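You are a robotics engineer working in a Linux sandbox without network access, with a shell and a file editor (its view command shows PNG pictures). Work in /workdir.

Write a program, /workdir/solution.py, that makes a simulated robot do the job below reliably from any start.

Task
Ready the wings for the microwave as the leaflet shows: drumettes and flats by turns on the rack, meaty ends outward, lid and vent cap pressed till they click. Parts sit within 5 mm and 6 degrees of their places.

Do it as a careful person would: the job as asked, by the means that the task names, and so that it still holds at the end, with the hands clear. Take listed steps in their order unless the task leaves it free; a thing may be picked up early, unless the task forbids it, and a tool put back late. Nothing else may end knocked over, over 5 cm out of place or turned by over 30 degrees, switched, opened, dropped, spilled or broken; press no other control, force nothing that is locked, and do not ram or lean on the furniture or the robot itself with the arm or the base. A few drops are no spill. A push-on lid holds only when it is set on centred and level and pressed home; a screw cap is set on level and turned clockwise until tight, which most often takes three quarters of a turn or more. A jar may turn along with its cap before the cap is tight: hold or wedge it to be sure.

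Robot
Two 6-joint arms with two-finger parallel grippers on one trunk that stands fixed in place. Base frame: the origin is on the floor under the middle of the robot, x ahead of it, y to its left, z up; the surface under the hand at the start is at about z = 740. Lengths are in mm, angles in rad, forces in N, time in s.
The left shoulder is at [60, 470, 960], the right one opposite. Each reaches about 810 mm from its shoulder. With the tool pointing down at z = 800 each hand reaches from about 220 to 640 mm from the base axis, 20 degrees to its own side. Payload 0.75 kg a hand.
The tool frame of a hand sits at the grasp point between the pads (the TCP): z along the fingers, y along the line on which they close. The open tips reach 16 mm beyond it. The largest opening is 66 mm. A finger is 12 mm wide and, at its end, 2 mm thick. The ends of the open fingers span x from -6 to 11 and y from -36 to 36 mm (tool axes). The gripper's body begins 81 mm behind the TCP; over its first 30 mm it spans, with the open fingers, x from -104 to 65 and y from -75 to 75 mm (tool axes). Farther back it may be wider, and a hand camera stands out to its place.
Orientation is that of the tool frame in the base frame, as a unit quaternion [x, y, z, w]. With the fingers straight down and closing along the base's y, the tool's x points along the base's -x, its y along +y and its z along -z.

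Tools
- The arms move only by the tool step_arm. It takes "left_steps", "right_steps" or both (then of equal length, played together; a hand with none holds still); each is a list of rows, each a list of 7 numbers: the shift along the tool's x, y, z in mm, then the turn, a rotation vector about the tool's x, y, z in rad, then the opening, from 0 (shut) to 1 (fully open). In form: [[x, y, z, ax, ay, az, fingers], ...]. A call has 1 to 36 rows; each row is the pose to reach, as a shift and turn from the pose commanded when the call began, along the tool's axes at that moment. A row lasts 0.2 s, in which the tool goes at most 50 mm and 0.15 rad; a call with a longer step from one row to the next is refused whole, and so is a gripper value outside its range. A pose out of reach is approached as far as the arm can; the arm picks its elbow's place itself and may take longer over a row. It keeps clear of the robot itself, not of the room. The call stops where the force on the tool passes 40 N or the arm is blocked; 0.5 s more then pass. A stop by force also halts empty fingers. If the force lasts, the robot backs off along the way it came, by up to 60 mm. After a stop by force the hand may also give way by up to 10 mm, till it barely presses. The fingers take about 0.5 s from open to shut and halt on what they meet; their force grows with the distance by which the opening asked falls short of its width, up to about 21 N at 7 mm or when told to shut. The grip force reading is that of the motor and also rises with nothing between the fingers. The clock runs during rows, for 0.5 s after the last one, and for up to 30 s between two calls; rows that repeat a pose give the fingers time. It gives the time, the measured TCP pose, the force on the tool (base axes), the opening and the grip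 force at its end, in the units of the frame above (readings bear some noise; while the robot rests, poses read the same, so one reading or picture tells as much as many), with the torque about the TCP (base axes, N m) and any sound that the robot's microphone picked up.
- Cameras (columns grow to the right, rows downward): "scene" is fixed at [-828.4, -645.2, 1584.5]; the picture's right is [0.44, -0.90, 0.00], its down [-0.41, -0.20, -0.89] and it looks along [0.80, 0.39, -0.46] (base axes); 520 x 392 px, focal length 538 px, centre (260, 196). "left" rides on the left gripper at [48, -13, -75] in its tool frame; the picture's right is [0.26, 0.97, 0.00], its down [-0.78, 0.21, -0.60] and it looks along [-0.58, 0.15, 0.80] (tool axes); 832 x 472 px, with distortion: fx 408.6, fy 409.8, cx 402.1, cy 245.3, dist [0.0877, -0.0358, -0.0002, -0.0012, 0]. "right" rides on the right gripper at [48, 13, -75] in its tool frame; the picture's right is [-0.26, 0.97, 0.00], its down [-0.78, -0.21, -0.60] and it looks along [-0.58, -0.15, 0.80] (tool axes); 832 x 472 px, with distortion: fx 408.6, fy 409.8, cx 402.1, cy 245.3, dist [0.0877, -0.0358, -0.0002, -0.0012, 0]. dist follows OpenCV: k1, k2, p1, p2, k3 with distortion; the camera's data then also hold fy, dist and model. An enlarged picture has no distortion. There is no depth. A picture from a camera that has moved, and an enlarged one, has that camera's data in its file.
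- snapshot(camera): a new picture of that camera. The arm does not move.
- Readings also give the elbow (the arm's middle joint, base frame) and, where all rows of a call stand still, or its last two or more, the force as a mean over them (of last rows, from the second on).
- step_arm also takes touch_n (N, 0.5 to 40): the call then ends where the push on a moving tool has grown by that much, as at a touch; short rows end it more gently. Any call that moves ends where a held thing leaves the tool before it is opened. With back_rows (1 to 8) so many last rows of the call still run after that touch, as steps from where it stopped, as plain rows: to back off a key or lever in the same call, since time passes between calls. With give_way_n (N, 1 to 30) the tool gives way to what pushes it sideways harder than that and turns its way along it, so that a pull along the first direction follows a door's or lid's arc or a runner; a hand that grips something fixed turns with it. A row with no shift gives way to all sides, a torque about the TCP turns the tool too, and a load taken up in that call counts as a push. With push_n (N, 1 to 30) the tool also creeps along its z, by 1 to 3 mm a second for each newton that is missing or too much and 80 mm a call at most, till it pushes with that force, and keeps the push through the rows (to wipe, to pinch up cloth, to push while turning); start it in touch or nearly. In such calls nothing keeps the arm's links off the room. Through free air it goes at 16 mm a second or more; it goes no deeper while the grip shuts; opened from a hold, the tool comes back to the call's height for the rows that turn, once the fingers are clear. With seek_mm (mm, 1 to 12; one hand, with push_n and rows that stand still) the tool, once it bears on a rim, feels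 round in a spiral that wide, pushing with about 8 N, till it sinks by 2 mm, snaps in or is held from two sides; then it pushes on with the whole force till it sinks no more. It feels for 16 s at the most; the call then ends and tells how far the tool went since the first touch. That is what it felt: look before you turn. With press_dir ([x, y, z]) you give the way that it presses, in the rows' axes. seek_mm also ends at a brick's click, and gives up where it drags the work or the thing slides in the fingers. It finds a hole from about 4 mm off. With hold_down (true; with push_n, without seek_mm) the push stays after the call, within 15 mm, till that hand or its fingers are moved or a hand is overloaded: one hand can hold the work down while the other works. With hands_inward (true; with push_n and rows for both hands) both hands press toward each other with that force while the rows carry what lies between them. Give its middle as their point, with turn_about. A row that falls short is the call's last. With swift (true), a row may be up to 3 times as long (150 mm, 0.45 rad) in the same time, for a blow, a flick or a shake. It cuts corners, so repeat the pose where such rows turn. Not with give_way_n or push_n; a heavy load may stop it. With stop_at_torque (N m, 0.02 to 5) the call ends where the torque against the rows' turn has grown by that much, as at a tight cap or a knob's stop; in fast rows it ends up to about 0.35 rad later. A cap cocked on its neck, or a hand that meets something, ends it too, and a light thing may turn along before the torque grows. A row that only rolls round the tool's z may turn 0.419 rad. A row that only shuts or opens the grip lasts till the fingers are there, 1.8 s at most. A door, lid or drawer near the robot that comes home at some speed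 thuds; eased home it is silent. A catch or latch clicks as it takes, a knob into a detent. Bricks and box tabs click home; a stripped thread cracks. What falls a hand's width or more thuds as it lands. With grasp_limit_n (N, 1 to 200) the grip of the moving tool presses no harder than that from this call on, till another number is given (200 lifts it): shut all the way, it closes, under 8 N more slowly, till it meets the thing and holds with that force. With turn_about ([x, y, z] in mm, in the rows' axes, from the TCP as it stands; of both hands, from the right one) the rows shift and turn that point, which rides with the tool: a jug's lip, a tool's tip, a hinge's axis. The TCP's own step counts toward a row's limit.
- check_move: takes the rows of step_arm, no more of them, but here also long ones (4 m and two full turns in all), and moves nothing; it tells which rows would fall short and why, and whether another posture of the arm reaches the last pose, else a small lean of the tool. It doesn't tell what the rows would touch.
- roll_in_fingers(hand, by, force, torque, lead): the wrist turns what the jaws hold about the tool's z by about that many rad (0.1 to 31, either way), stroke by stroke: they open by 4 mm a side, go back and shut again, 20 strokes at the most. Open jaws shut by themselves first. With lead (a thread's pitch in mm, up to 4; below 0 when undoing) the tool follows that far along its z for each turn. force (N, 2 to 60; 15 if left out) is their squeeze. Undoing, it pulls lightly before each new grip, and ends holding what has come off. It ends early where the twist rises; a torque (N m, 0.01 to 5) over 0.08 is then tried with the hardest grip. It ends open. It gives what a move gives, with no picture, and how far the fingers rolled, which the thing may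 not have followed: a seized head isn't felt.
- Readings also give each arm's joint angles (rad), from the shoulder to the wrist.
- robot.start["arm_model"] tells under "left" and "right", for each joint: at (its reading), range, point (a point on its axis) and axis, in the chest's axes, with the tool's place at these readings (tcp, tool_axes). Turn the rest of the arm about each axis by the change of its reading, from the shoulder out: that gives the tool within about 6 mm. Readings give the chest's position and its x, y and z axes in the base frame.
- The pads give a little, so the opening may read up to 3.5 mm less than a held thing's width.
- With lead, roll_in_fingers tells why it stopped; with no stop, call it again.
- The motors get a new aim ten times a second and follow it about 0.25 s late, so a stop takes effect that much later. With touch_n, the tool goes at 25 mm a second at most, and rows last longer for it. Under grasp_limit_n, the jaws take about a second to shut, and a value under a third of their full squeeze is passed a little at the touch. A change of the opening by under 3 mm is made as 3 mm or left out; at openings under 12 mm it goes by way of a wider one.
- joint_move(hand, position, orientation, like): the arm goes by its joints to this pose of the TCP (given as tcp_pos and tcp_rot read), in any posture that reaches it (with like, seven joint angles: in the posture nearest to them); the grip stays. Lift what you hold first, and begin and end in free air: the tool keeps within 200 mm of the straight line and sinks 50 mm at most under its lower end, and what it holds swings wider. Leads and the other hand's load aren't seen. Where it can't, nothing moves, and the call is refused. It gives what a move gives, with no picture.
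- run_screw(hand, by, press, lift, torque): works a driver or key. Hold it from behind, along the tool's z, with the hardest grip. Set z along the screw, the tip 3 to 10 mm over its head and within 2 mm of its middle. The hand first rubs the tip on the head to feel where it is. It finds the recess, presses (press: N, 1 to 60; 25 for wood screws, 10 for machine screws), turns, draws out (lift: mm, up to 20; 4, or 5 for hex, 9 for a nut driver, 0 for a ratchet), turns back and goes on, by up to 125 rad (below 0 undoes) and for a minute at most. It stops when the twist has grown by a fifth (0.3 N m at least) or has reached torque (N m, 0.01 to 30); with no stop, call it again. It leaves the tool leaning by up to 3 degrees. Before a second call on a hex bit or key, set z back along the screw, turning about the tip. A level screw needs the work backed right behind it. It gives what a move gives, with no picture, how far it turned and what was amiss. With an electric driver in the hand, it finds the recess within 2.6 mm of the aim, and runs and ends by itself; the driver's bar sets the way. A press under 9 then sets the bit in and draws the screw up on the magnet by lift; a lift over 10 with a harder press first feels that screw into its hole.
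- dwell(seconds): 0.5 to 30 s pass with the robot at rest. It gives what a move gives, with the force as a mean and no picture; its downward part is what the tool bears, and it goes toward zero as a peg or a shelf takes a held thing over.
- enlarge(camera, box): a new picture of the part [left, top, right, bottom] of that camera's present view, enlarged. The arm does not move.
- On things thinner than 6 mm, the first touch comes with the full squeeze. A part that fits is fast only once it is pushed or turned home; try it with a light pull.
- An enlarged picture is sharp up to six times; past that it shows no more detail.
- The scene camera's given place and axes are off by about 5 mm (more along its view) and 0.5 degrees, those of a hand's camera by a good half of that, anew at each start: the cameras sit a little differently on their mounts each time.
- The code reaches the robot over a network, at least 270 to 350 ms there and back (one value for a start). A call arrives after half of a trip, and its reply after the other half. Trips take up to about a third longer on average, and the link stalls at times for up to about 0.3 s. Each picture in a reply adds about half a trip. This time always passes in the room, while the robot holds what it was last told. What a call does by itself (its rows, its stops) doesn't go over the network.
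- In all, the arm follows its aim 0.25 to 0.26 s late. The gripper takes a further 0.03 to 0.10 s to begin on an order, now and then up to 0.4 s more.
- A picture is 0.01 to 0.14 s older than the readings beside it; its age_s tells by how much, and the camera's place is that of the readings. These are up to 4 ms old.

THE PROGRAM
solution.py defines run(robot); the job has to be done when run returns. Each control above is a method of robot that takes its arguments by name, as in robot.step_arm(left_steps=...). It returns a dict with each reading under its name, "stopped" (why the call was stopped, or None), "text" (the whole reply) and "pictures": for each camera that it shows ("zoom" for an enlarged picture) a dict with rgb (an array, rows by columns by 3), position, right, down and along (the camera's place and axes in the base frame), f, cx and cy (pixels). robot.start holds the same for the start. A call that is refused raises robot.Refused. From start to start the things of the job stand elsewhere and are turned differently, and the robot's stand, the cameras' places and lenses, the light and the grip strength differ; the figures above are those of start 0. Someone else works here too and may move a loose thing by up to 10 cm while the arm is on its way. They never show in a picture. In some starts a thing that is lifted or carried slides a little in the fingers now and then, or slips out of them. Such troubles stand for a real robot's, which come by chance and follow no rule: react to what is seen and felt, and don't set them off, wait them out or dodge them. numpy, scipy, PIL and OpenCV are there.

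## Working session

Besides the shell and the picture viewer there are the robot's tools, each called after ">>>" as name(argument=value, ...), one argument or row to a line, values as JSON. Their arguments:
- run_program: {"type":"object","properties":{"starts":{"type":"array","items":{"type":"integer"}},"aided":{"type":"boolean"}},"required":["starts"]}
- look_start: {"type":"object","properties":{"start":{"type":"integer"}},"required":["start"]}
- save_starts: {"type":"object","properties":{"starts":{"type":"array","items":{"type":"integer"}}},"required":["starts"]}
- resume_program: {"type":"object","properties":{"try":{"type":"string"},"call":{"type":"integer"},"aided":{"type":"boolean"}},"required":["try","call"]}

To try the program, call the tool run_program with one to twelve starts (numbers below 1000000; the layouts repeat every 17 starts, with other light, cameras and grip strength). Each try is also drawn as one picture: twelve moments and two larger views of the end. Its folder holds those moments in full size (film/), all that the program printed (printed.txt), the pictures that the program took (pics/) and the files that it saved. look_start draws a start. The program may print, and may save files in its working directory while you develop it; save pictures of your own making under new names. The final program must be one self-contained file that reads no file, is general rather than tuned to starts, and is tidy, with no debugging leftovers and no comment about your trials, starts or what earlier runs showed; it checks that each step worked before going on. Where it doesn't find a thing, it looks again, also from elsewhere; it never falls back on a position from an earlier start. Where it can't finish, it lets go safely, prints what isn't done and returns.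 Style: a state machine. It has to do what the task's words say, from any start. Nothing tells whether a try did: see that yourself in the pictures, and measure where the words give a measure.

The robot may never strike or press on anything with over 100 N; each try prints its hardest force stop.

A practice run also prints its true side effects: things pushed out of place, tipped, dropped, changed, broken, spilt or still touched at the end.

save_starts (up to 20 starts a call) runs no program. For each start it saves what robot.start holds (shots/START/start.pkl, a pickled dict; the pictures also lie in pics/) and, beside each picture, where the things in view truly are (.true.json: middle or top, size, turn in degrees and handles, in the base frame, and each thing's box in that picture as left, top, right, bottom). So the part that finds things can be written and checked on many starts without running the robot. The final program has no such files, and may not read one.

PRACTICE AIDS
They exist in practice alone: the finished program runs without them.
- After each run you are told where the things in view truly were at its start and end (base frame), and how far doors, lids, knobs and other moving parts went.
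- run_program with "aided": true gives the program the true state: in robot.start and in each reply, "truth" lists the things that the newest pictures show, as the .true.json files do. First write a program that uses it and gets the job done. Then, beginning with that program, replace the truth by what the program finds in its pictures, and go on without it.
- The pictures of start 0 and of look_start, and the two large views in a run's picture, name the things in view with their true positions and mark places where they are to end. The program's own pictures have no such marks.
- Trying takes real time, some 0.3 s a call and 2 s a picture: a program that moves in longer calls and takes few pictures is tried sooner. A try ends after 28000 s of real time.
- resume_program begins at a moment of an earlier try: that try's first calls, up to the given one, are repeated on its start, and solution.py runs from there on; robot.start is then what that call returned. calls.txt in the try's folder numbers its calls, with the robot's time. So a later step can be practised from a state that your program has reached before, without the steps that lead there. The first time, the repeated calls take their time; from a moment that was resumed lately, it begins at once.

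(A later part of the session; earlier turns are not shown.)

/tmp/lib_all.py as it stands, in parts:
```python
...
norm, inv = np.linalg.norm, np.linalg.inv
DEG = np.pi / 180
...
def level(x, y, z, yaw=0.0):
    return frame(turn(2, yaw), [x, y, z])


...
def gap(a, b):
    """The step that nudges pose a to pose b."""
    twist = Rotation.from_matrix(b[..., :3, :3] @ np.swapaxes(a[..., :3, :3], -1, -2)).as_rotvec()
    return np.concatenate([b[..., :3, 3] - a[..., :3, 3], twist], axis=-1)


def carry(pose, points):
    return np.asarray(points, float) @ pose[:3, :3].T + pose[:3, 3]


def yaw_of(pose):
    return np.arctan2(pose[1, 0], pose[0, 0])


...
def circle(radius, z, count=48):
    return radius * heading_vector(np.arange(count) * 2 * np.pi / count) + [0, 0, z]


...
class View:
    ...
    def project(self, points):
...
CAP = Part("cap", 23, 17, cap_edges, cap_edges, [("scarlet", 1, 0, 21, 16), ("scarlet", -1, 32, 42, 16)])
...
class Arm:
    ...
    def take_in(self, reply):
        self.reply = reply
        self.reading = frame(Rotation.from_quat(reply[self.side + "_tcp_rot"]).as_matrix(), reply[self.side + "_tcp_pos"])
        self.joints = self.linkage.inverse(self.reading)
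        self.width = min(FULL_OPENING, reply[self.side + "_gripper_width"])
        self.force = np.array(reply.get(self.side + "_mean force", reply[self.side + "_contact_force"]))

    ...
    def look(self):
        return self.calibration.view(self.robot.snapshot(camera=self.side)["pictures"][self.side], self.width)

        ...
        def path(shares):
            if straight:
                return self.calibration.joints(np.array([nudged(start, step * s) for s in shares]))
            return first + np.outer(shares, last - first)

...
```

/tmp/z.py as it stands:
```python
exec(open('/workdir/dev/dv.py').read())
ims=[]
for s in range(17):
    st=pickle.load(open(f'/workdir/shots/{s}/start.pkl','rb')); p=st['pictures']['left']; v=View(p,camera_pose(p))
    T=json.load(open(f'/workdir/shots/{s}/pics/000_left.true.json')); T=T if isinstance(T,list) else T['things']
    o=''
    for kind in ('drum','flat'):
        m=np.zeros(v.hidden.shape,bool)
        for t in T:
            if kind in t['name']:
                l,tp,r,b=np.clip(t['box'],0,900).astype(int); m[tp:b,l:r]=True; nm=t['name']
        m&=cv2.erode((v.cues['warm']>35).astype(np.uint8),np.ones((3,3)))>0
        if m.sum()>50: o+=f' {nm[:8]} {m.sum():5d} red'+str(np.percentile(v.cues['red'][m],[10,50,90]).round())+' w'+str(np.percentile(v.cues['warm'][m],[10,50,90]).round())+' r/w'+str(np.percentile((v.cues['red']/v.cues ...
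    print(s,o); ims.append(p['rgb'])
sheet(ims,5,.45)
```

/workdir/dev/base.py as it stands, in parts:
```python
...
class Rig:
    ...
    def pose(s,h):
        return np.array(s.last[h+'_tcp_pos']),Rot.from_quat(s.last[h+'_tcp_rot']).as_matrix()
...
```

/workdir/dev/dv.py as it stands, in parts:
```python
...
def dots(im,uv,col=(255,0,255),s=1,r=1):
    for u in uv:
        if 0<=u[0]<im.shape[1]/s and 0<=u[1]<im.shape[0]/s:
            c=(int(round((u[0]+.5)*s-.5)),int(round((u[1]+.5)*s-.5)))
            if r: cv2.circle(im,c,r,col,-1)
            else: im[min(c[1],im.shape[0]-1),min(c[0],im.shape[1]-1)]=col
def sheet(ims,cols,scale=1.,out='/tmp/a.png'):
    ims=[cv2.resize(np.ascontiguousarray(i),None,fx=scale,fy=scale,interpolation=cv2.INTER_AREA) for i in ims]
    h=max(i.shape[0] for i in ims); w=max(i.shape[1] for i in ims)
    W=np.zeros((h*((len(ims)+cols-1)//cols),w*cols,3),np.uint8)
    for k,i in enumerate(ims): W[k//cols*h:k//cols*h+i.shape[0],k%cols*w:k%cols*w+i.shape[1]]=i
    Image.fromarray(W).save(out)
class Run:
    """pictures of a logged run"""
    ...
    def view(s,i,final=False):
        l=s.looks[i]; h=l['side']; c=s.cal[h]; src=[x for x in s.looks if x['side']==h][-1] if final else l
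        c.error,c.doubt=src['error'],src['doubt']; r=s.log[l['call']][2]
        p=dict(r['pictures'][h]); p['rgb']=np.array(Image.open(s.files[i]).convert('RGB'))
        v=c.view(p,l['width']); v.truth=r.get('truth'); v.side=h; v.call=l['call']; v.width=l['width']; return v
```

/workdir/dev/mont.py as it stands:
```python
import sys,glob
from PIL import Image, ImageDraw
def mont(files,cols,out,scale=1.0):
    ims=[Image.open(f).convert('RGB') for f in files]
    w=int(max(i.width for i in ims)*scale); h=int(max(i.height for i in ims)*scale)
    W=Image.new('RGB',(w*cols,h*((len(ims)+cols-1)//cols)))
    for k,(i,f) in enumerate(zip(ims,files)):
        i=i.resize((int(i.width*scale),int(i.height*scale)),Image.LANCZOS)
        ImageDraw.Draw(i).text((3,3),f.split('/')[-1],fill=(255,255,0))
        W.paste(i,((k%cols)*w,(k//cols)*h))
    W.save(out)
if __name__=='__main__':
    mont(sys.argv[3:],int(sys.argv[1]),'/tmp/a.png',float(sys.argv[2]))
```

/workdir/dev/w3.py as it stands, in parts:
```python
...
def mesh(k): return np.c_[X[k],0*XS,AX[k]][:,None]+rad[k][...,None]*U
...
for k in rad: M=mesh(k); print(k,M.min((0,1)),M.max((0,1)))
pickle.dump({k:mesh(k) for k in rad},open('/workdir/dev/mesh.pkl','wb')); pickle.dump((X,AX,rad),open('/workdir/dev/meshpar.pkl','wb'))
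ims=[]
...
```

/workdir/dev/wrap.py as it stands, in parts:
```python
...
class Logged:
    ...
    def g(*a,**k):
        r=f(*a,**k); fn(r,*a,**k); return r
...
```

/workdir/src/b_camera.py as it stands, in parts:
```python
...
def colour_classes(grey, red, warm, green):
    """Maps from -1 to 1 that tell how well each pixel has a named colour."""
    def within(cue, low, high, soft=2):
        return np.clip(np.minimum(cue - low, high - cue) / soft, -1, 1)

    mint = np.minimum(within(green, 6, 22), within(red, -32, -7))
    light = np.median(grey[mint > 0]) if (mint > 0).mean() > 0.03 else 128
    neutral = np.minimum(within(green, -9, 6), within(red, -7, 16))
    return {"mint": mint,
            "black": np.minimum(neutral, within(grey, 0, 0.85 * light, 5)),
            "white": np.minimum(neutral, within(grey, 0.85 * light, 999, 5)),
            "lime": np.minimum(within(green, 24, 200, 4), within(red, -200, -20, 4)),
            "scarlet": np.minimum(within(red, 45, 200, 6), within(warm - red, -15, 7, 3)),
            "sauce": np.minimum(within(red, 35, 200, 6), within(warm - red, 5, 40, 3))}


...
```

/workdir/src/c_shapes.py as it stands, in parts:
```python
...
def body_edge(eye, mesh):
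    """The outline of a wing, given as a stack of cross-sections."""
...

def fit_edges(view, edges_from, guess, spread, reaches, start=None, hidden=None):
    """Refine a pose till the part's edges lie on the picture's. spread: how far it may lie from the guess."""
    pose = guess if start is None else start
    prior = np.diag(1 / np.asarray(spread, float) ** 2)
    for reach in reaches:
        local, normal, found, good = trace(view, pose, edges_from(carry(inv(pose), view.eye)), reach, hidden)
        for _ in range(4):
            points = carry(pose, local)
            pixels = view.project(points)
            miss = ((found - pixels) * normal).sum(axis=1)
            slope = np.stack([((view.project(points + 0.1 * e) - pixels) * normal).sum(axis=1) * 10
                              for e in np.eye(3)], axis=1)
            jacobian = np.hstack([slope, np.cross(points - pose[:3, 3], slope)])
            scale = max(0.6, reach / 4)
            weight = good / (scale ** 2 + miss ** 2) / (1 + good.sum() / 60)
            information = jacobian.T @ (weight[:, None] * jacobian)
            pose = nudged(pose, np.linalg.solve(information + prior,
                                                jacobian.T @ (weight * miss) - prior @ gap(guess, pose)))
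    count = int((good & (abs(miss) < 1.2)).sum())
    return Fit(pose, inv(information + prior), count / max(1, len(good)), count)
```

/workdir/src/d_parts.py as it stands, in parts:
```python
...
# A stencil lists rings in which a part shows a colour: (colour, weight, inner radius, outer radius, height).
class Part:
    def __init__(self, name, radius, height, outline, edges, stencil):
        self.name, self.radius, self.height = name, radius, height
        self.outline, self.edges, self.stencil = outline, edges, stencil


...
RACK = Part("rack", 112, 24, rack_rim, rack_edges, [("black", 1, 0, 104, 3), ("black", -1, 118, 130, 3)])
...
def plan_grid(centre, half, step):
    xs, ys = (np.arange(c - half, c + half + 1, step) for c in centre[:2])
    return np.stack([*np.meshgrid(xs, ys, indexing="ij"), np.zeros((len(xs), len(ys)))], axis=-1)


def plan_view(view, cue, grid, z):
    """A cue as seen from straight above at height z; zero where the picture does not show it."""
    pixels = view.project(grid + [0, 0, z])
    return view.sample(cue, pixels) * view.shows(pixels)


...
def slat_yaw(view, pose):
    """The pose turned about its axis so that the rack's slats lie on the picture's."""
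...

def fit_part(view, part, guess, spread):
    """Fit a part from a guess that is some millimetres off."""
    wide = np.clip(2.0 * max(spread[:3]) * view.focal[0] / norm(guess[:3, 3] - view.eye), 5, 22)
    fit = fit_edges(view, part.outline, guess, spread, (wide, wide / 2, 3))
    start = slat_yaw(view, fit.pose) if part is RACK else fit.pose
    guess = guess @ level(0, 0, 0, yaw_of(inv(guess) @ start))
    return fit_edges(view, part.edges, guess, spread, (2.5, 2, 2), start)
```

View /tmp/a.png

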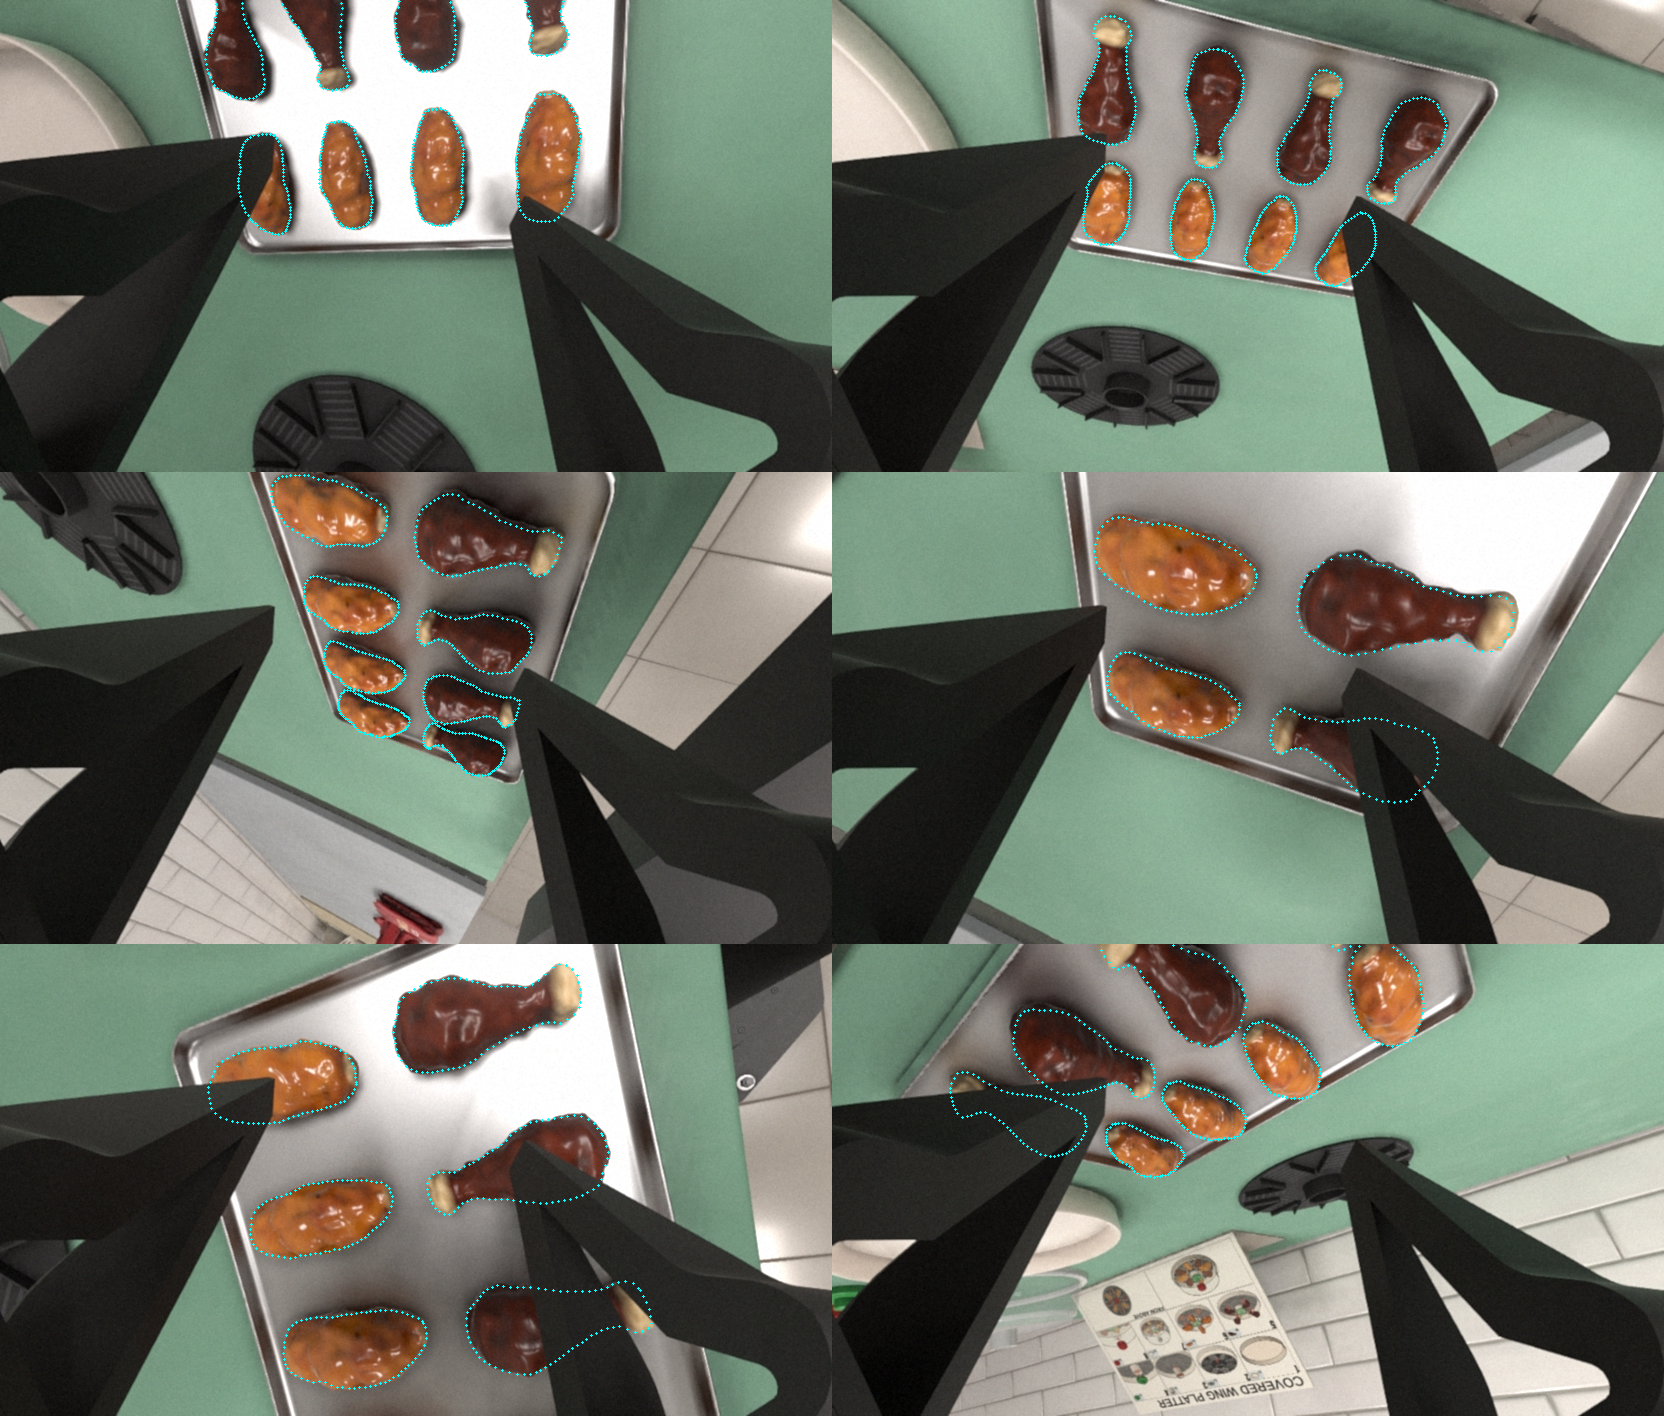

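```bash
cd /workdir; sed -i "s/if kind in t\['name'\]:/if kind in t['name'] and 'box' in t:/" /tmp/z.py; python3 /tmp/z.py
```

```text
0  barbecue   646 red[34. 38. 42.] w[40. 45. 51.] r/w[0.82 0.84 0.87] honey wi  9861 red[31. 37. 44.] w[52. 64. 73.] r/w[0.55 0.59 0.65]
1  barbecue  5746 red[35. 41. 49.] w[41. 48. 58.] r/w[0.83 0.85 0.88] honey wi  7026 red[32. 38. 46.] w[51. 63. 74.] r/w[0.57 0.62 0.67]
2  barbecue  1536 red[38. 41. 46.] w[46. 51. 57.] r/w[0.79 0.82 0.84] honey wi 12545 red[34. 41. 48.] w[54. 68. 79.] r/w[0.57 0.61 0.66]
3  barbecue   526 red[34. 39. 44.] w[43. 49. 55.] r/w[0.77 0.8  0.81] honey wi 10582 red[33. 41. 48.] w[52. 67. 78.] r/w[0.57 0.61 0.66]
4  barbecue  2589 red[32. 37. 44.] w[40. 46. 54.] r/w[0.78 0.81 0.83] honey wi 11115 red[31. 37. 45.] w[53. 64. 77.] r/w[0.54 0.58 0.63]
5  barbecue  3442 red[37. 44. 51.] w[45. 53. 62.] r/w[0.8  0.82 0.84] honey wi  4423 red[32. 38. 47.] w[55. 67. 78.] r/w[0.54 0.58 0.64]
6  barbecue  7877 red[35. 41. 49.] w[42. 50. 61.] r/w[0.79 0.81 0.83] honey wi  7100 red[31. 37. 44.] w[52. 62. 73.] r/w[0.55 0.6  0.64]
7  barbecue  5799 red[34. 40. 49.] w[42. 50. 61.] r/w[0.79 0.81 0.83] honey wi  9357 red[33. 39. 48.] w[53. 65. 79.] r/w[0.57 0.61 0.65]
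8  barbecue  3304 red[35. 40. 45.] w[42. 48. 55.] r/w[0.81 0.84 0.87] honey wi  5357 red[31. 37. 45.] w[51. 62. 73.] r/w[0.55 0.6  0.65]
9  honey wi  5790 red[35. 41. 45.] w[57. 67. 76.] r/w[0.56 0.6  0.65]
10  barbecue   946 red[35. 40. 45.] w[44. 50. 55.] r/w[0.79 0.81 0.82] honey wi  8320 red[30. 39. 47.] w[51. 65. 78.] r/w[0.55 0.59 0.65]
11  barbecue  4498 red[35. 40. 47.] w[42. 48. 57.] r/w[0.81 0.83 0.86] honey wi  8691 red[30. 37. 44.] w[52. 64. 74.] r/w[0.53 0.57 0.64]
12  barbecue  7299 red[34. 40. 47.] w[43. 51. 60.] r/w[0.77 0.79 0.8 ] honey wi  7814 red[30. 37. 45.] w[52. 65. 76.] r/w[0.53 0.58 0.63]
13  barbecue  3174 red[36. 40. 45.] w[43. 48. 55.] r/w[0.81 0.83 0.85] honey wi  4671 red[30. 37. 46.] w[51. 63. 74.] r/w[0.55 0.59 0.66]
14  barbecue  6128 red[34. 40. 47.] w[44. 52. 61.] r/w[0.75 0.77 0.78] honey wi  5260 red[32. 39. 46.] w[55. 68. 77.] r/w[0.55 0.58 0.63]
15  barbecue  4766 red[34. 40. 46.] w[44. 51. 59.] r/w[0.77 0.78 0.8 ] honey wi  8554 red[33. 40. 48.] w[54. 68. 79.] r/w[0.56 0.6  0.64]
16  honey wi  4345 red[34. 42. 46.] w[54. 68. 76.] r/w[0.57 0.61 0.66]/tmp/z.py:13: RuntimeWarning: divide by zero encountered in divide
  if m.sum()>50: o+=f' {nm[:8]} {m.sum():5d} red'+str(np.percentile(v.cues['red'][m],[10,50,90]).round())+' w'+str(np.percentile(v.cues['warm'][m],[10,50,90]).round())+' r/w'+str(np.percentile((v.cues['red']/v.cues['warm'])[m],[10,50,90]).round(2))
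/tmp/z.py:13: RuntimeWarning: invalid value encountered in divide
  if m.sum()>50: o+=f' {nm[:8]} {m.sum():5d} red'+str(np.percentile(v.cues['red'][m],[10,50,90]).round())+' w'+str(np.percentile(v.cues['warm'][m],[10,50,90]).round())+' r/w'+str(np.percentile((v.cues['red']/v.cues['warm'])[m],[10,50,90]).round(2))
```

```bash
cd /workdir; python3 - <<'E'
import pickle,numpy as np
X,AX,rad=pickle.load(open('dev/meshpar.pkl','rb'))
def table(k):
    return '\n'.join('    '+' '.join('%5.1f'%v if i==0 else '%4.1f'%v for i,v in enumerate(r)) for r in np.c_[X[k],AX[k],rad[k]])
s='''

# ---------------------------------------------------------------- the wings' shapes

def wing_mesh(table):
    """Each line is a cross-section: its x, the height of its middle, and its radius at every 30 degrees."""
    rows = np.array(table.split(), float).reshape(-1, 14)
    spokes = np.roll(circle(1, 0, 12), 1, axis=1)
    return np.insert(rows[:, :2], 1, 0, axis=1)[:, None] + rows[:, 2:, None] * spokes


# The meaty end of a wing lies at -x; its origin is on the surface under its middle.
DRUMETTE_MESH = wing_mesh("""
%s""")
FLAT_MESH = wing_mesh("""
%s""")
'''%(table('drum'),table('flat'))
s+='''

class Wing(Part):
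    """One kind of wing. It lies in any direction, and its skin is rough."""
    roughness = 0.7

    def __init__(self, name, colour, mesh):
        super().__init__(name, 37, mesh[..., 2].max(), self.silhouette, self.silhouette, None)
        self.colour, self.mesh = colour, mesh

    def silhouette(self, eye):
        return [body_edge(eye, self.mesh)]


DRUMETTE = Wing("drumette", "barbecue", DRUMETTE_MESH)
FLAT = Wing("flat", "honey", FLAT_MESH)


def spot_wings(view, kind, centre, span, foot):
    """The fits of all wings of a kind within span of the centre, each with how sure it is which way it points."""
    grid = plan_grid(centre, span + 50, 2.0)
    mask = (plan_view(view, kind.colour, grid, foot + 17) > 0).astype(np.uint8)
    mask = cv2.morphologyEx(mask, cv2.MORPH_OPEN, np.ones((3, 3)))
    count, labels = cv2.connectedComponents(cv2.morphologyEx(mask, cv2.MORPH_CLOSE, np.ones((3, 3))))
    for label in range(1, count):
        points = grid[labels == label][:, :2]
        middle = points.mean(axis=0)
        if not 150 < len(points) < 1000 or norm(middle - centre[:2]) > span + 12:
            continue
        axis = np.linalg.eigh(np.cov(points.T))[1][:, 1]
        fits = []
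        for way in (axis, -axis):
            guess = level(*middle + way * (10 if kind is DRUMETTE else 0), foot, np.arctan2(way[1], way[0]))
            fits.append(fit_part(view, kind, guess, [6, 6, 1.5, 0.02, 0.02, 0.25]))
        worse, better = sorted(fits, key=lambda fit: fit.share)
        if better.share > 0.5 and better.count > 25:
            yield better, better.share - worse.share
'''
open('src/e_wings.py','w').write(s)
s=open('src/b_camera.py').read()
s=s.replace('''    return {"mint": mint,''','''    meat = within(warm, 27, 200, 4)
    return {"mint": mint,
            "barbecue": np.minimum(meat, within(red, 0.71 * warm, 0.93 * warm)),
            "honey": np.minimum(meat, within(red, 0.42 * warm, 0.71 * warm)),''')
open('src/b_camera.py','w').write(s)
s=open('src/c_shapes.py').read()
s=s.replace('def fit_edges(view, edges_from, guess, spread, reaches, start=None, hidden=None):','def fit_edges(view, edges_from, guess, spread, reaches, start=None, hidden=None, grain=1.0):')
s=s.replace('scale = max(0.6, reach / 4)','scale = max(0.6 * grain, reach / 4)').replace('abs(miss) < 1.2)','abs(miss) < 1.2 * grain)')
open('src/c_shapes.py','w').write(s)
s=open('src/d_parts.py').read()
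s=s.replace('class Part:\n','class Part:\n    roughness = 0.25\n\n')
s=s[:s.index('def fit_part(')]+'''def fit_part(view, part, guess, spread, hidden=None):
    """Fit a part from a guess that is some millimetres off."""
    pixels_per_mm = view.focal[0] / norm(guess[:3, 3] - view.eye)
    grain = max(1.0, part.roughness * pixels_per_mm / 1.2)
    wide = np.clip(2.0 * max(spread[:3]) * pixels_per_mm, 5, 22)
    fit = fit_edges(view, part.outline, guess, spread, (wide, wide / 2, 3 * grain), None, hidden, grain)
    start = fit.pose
    if part is RACK:
        start = slat_yaw(view, start)
        guess = guess @ level(0, 0, 0, yaw_of(inv(guess) @ start))
    return fit_edges(view, part.edges, guess, spread, grain * np.array([2.5, 2, 2]), start, hidden, grain)
'''
open('src/d_parts.py','w').write(s)
E
cat > dev/w4.py <<'E'
exec(open('/workdir/dev/dv.py').read())
import time
R=Run('016_start7')
W=[t for t in R.start['truth'] if 'drum' in t['name'] or 'flat' in t['name']]
rows=[]
for i in range(0,len(R)):
    v=R.view(i,True); t0=time.time()
    for kind in (DRUMETTE,FLAT):
        for f,m in spot_wings(v,kind,np.array([350,240]),250,744):
            t=min(W,key=lambda t:norm(t['centre'][:2]-f.pose[:2,3])); T=level(t['centre'][0]+.3,t['centre'][1]+5,744,t['yaw']*DEG); g=inv(T)@f.pose
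            ob=np.degrees(np.arccos((v.eye-T[:3,3])[2]/norm(v.eye-T[:3,3])))
            rows.append([i,kind is FLAT,kind.name[:4] in t['name'],*g[:3,3],np.degrees(yaw_of(g)),f.share,f.count,m,ob,norm(v.eye-T[:3,3])])
    if i==20: print(time.time()-t0)
rows=np.array(rows); bad=(abs(rows[:,3:5]).max(1)>2.5)|(abs(rows[:,6])>3)|(rows[:,2]==0)
print(len(rows),bad.sum()); print(rows[bad])
for k in (0,1):
    r=rows[~bad&(rows[:,1]==k)]; print(k,len(r),'mean',r[:,3:7].mean(0),'std',r[:,3:7].std(0),'share',np.percentile(r[:,7],[0,10,50]),'margin',np.percentile(r[:,9],[0,10,50]))
    r=r[(r[:,10]<40)&(r[:,11]<300)&(r[:,8]>50)]; print('  steep',len(r),'std',r[:,3:7].std(0),'share',np.percentile(r[:,7],[0,10,50]),'margin',np.percentile(r[:,9],[0,10,50]))
E
python3 dev/w4.py
```

```text
0.7187385559082031
97 39
[[ 16.     1.     1.    -3.05  -1.29   0.32  -0.07   0.74  34.     0.38  34.27 312.59]
 [ 17.     0.     1.     1.04  -2.5    0.26   0.28   0.73  45.     0.24  56.74 298.82]
 [ 17.     0.     1.    -2.6    1.92   0.33   1.56   0.64  34.     0.24  57.27 303.05]
 [ 19.     0.     1.    -4.57  -1.94   0.34   0.09   0.6   38.     0.28  48.65 241.44]
 [ 19.     0.     1.     4.18   1.41   0.66  -0.14   0.61  38.     0.35  49.54 245.78]
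 [ 19.     1.     1.    -4.72  -1.46   0.46   0.86   0.68  36.     0.33  59.74 316.5 ]
 [ 19.     1.     1.     3.92   1.51  -1.01  -0.27   0.56  31.     0.12  60.3  321.92]
 [ 20.     1.     1.    -2.72  -1.33   0.16   0.4    0.72  41.     0.43   6.81 269.72]
 [ 21.     0.     1.    -2.56  -1.67   0.02   0.52   0.53  26.     0.37  26.09 200.65]
 [ 22.     0.     1.     2.17   2.54   0.1   -0.32   0.79  57.     0.58  25.46 300.2 ]
 [ 23.     0.     1.    -3.53  -3.07   0.89  -0.47   0.68  43.     0.34  34.59 315.49]
 [ 23.     0.     1.     3.55   2.64   0.29   0.05   0.68  50.     0.31  27.73 293.43]
 [ 23.     1.     1.    -3.03  -2.23   0.41  -0.49   0.86  56.     0.27  40.52 341.66]
 [ 24.     0.     1.     4.17  -0.26   1.24   0.16   0.69  50.     0.44  40.93 236.31]
 [ 24.     1.     1.     4.85   2.67   0.41 169.78   0.55  32.     0.1   59.95 356.56]
 [ 25.     0.     1.    -1.79  -2.62   0.82  -0.46   0.7   50.     0.36  43.87 344.8 ]
 [ 28.     0.     1.    -2.85  -2.18  -0.99   0.71   0.69  48.     0.39  57.39 375.16]
 [ 28.     0.     1.    -1.91  -2.69  -0.67   0.58   0.73  53.     0.41  43.47 278.61]
 [ 28.     1.     1.    -0.92   0.4   -0.     3.92   0.58  38.     0.15  55.16 353.87]
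 [ 29.     1.     1.    -2.76  -1.08   0.29  -0.52   0.72  34.     0.18  27.11 314.39]
 [ 30.     0.     1.    -1.68  -2.55  -0.24  -0.05   0.66  43.     0.33  19.51 200.83]
 [ 30.     0.     1.     1.23   2.58   0.26   0.29   0.62  45.     0.44   1.27 189.34]
 [ 31.     0.     1.     2.53   3.14   0.08  -0.28   0.68  51.     0.44  15.26 180.06]
 [ 31.     1.     1.    -2.13  -2.89   0.66  -0.37   0.57  39.     0.2   30.72 202.06]
 [ 32.     1.     1.    -3.67  -1.47  -0.28   0.27   0.69  43.     0.26  44.08 206.27]
 [ 32.     1.     1.    -3.17  -0.46   0.54  -0.42   0.67  42.     0.22  48.95 225.65]
 [ 33.     0.     1.     2.54   1.82  -0.93   0.83   0.63  47.     0.42  24.1  281.5 ]
 [ 33.     1.     1.    -3.41  -1.73   0.51   0.01   0.77  51.     0.21  39.13 331.27]
 [ 35.     0.     1.     2.65   0.89   0.06   0.2    0.66  48.     0.47  43.05 287.94]
 [ 35.     1.     1.    -3.14  -0.21   0.12   0.07   0.68  45.     0.29  40.02 274.77]
 [ 37.     0.     1.    -2.77  -0.87  -0.68  -0.47   0.54  27.     0.21  49.31 244.99]
 [ 37.     0.     1.     4.32   0.52   0.82  -0.22   0.77  40.     0.38  41.46 213.14]
 [ 37.     1.     1.    -4.18  -1.41   0.39   0.73   0.56  28.     0.16  53.19 266.6 ]
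 [ 37.     1.     1.    -3.33   0.1    0.67  -0.25   0.67  40.     0.26  57.9  300.59]
 [ 37.     1.     1.    -3.48  -0.91  -0.28   1.09   0.57  33.     0.17  54.75 276.78]
 [ 38.     0.     1.     2.87   2.78   0.12  -0.26   0.7   48.     0.51  22.03 270.62]
 [ 38.     1.     1.    -2.67  -0.98  -1.07   1.62   0.65  44.     0.19  37.48 316.11]
 [ 40.     0.     1.     0.8   -3.01   0.38  -0.18   0.75  47.     0.34  54.94 311.54]
 [ 40.     0.     1.     0.37   3.18  -0.05   0.48   0.64  41.     0.28  56.67 325.77]]
0 28 mean [-0.12  0.2  -0.08  0.12] std [1.61 1.63 0.5  0.41] share [0.53 0.58 0.63] margin [0.18 0.23 0.4 ]
  steep 2 std [1.58 1.96 0.28 0.11] share [0.68 0.68 0.7 ] margin [0.35 0.35 0.39]
1 30 mean [-0.75 -0.85 -0.01  0.25] std [1.16 1.3  0.51 0.53] share [0.55 0.59 0.7 ] margin [0.12 0.19 0.28]
  steep 8 std [1.28 1.19 0.63 0.35] share [0.71 0.71 0.76] margin [0.19 0.21 0.37]
```

```bash
cd /workdir; cat > dev/w4.py <<'E'
exec(open('/workdir/dev/dv.py').read())
import time
R=Run('016_start7')
W=[t for t in R.start['truth'] if 'drum' in t['name'] or 'flat' in t['name']]
rows=[]
for i in range(0,len(R)):
    v=R.view(i,True); t0=time.time()
    for kind in (DRUMETTE,FLAT):
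        for f,m in spot_wings(v,kind,np.array([350,240]),250,744):
            t=min(W,key=lambda t:norm(t['centre'][:2]-f.pose[:2,3])); T=level(t['centre'][0],t['centre'][1],744,t['yaw']*DEG); g=gap(T,f.pose)
            ob=np.degrees(np.arccos((v.eye-T[:3,3])[2]/norm(v.eye-T[:3,3])))
            rows.append([i,kind is FLAT,W.index(t),*g[:3],np.degrees(g[5]),f.share,f.count,m,ob,norm(v.eye-T[:3,3])])
rows=np.array(rows)
for k in range(8):
    r=rows[(rows[:,2]==k)&(abs(rows[:,6])<20)]; print(k,W[k]['name'][:5],W[k]['yaw'],len(r),'mean',r[:,3:7].mean(0),'std',r[:,3:7].std(0),'share',np.percentile(r[:,7],[0,10,50]),'margin',np.percentile(r[:,9],[0,10,50]))
for i in range(15,41):
    r=rows[(rows[:,0]==i)&(abs(rows[:,6])<20)]
    if len(r)>2: print(i,len(r),r[:,3:7].mean(0),r[:,3:7].std(0),r[:,10].mean().round())
E
python3 dev/w4.py
```

```text
0 barbe 7.0 8 mean [-1.92  2.68 -0.16 -0.08] std [0.46 0.61 0.67 0.43] share [0.53 0.59 0.67] margin [0.29 0.32 0.37]
1 honey 0.0 15 mean [-1.42  3.7  -0.01  0.35] std [1.1  0.88 0.41 1.04] share [0.57 0.57 0.69] margin [0.15 0.17 0.25]
2 barbe -179.0 11 mean [-0.61  3.39  0.17  0.3 ] std [1.61 0.54 0.4  0.48] share [0.57 0.61 0.63] margin [0.24 0.29 0.37]
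3 honey 5.0 14 mean [-0.83  3.75  0.22  0.28] std [1.52 0.74 0.62 0.45] share [0.59 0.6  0.68] margin [0.14 0.19 0.26]
4 barbe -174.0 17 mean [-1.58  3.06  0.18  0.06] std [1.32 0.96 0.57 0.35] share [0.53 0.6  0.68] margin [0.18 0.26 0.42]
5 honey -2.0 11 mean [-2.47  3.69 -0.06  0.38] std [0.77 0.54 0.42 0.54] share [0.55 0.56 0.69] margin [0.16 0.18 0.29]
6 barbe 8.0 14 mean [-0.92  3.01 -0.19  0.18] std [1.37 0.84 0.41 0.48] share [0.54 0.57 0.68] margin [0.21 0.21 0.34]
7 honey 179.0 6 mean [-1.06  3.37 -0.11  0.1 ] std [1.36 0.37 0.52 0.93] share [0.56 0.58 0.66] margin [0.12 0.12 0.26]
16 5 [-1.59  3.37 -0.35  0.17] [0.77 0.46 0.37 0.47] 35.0
17 3 [1.93 2.85 0.15 0.44] [0.74 0.19 0.2  0.86] 57.0
18 4 [-0.59  4.54  0.13  0.54] [0.18 0.17 0.45 0.35] 27.0
19 4 [-3.93  3.16  0.11  0.13] [0.23 0.45 0.66 0.44] 55.0
22 6 [-0.93  2.72  0.13 -0.14] [0.5  0.31 0.34 0.17] 18.0
23 6 [-2.2   2.43  0.31 -0.02] [0.66 0.53 0.4  0.37] 32.0
24 3 [-2.36  4.92  0.34 -0.09] [1.08 0.25 0.7  0.18] 49.0
25 8 [-0.23  2.98  0.06 -0.09] [0.78 0.43 0.48 0.31] 34.0
27 5 [-0.04  3.4   0.19  0.57] [0.84 0.56 0.36 0.7 ] 24.0
28 4 [-1.03  3.48 -0.54  1.53] [0.82 1.31 0.36 1.39] 51.0
29 4 [-1.98  4.02 -0.01 -0.17] [0.33 0.41 0.54 0.27] 23.0
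31 3 [-1.97  2.25  0.09  0.1 ] [0.16 0.59 0.46 0.61] 28.0
33 5 [-2.    3.19 -0.37  0.29] [0.58 0.23 0.48 0.5 ] 33.0
34 3 [-0.93  3.7   0.69  0.29] [0.09 0.22 0.67 0.14] 25.0
37 5 [-3.28  4.08  0.19  0.18] [0.61 0.39 0.57 0.62] 52.0
38 5 [-1.69  2.96 -0.25  0.16] [0.58 0.7  0.43 0.94] 26.0
39 6 [-1.29  3.51 -0.22  0.23] [0.58 0.28 0.13 0.23] 21.0
40 3 [ 0.7   2.27 -0.04  0.02] [0.57 0.45 0.34 0.32] 52.0
```

```bash
cd /workdir/runs/015_start7/pics; python3 ../../../dev/mont.py 3 0.75 206_right.png 211_right.png 215_right.png 219_right.png 221_right.png 223_right.png 226_right.png 235_right.png 244_right.png 247_right.png 249_right.png 265_right.png
```

```text
(no output)
```

View /tmp/a.png

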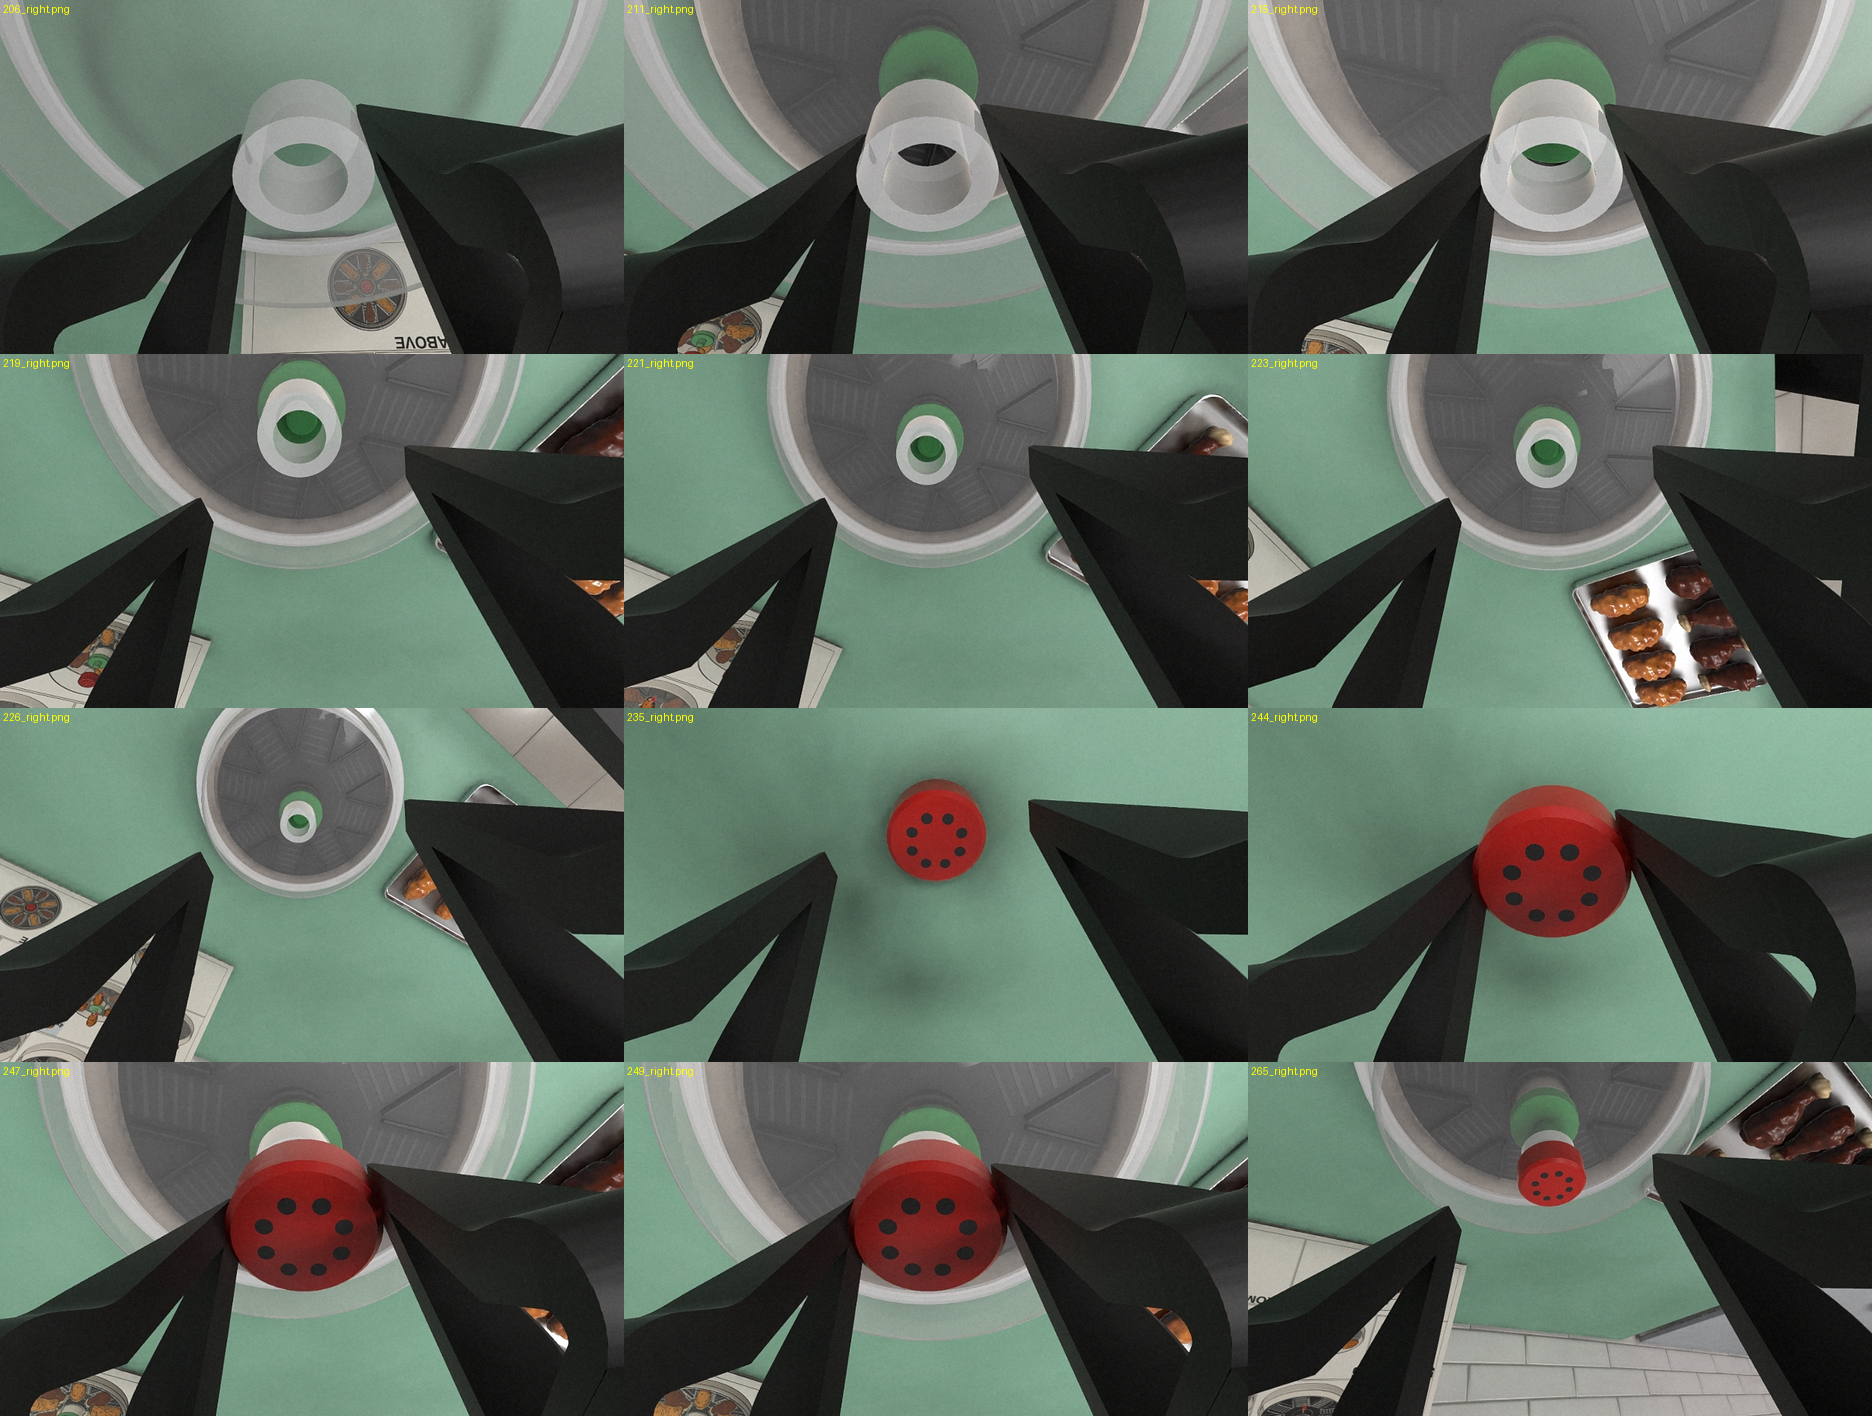

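```bash
cd /workdir; cat > /tmp/conv.py <<'E'
exec(open('/workdir/dev/dv.py').read())
L=pickle.load(open('runs/015_start7/log.pkl','rb'))
UN=np.repeat([DEG,1,DEG,1,DEG],[6,3,3,1,2])
E={'left':np.array([0,-0.44,-0.19,1.41,1.36,5.37,6.99,-1.29,-7.96,-0.26,0.04,0.03,-0.47,0.17,0.47])*UN,'right':np.array([0,-0.27,-0.12,-1.91,3.2,0.27,-1.45,-0.23,1.11,-0.04,0.51,0,-0.4,-0.22,0.27])*UN}
if isinstance(L,list):
    looks=[]; w={'left':66,'right':66}
    for i,(n,k,r) in enumerate(L):
        for h in w:
            if h+'_gripper_width' in r: w[h]=r[h+'_gripper_width']
        if n=='snapshot': looks.append(dict(call=i,side=k['camera'],error=E[k['camera']],doubt=np.eye(15)*.4,width=w[k['camera']]))
    pickle.dump((L,looks),open('runs/015_start7/log.pkl','wb'))
R=Run('015_start7'); idx={os.path.basename(f)[:3]:i for i,f in enumerate(R.files)}
v=R.view(idx['143']); f=fit_part(v,RACK,level(397,-87,745),[6,6,2,.01,.01,.05]); print(f.pose[:3,3],f.share)
im=cv2.resize((255*(np.clip(v.rgb/110.,0,1))**1.0).astype(np.uint8),None,fx=3,fy=3,interpolation=cv2.INTER_CUBIC)
for b in range(8):
    P=f.pose@level(0,0,0,b*np.pi/4)
    for s in (-1,1):
        for y,z,c in ((19,13,(255,0,0)),(22,13,(0,255,0)),(19,3,(255,255,0)),(22,3,(0,255,255))):
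            dots(im,v.project(carry(P,[[x,s*y,z] for x in (57,81,105)])),c,3,2)
a=im[:1150,350:2200]
v=R.view(idx['244']); v2=R.view(idx['235']); 
f=fit_part(v2,CAP,level(369,-445,740),[6,6,1,.003,.003,.05]); print(f.pose[:3,3],f.share)
g=plan_grid(f.pose[:3,3],18,.1); m=(plan_view(v2,'red',g,757)<40).astype(np.uint8)
n,lab,st,c=cv2.connectedComponentsWithStats(m); c=(c[1:]*.1-18); print(c.mean(0),norm(c-c.mean(0),axis=1),np.sqrt(st[1:,4]/np.pi)*.1)
sheet([a],1,1)
E
python3 /tmp/conv.py
```

```text
[396.91 -85.59 744.95] 0.8076923076923077
[ 370.31 -444.44  737.14] 0.8958333333333334
[ 0.19 -0.9 ] [23.8  24.12 12.21 12.06 12.17 11.88 12.   11.69 11.78 11.65 22.6  22.48] [1.04 1.09 2.21 2.22 2.21 2.23 2.23 2.23 2.22 2.21 3.94 3.76]
```

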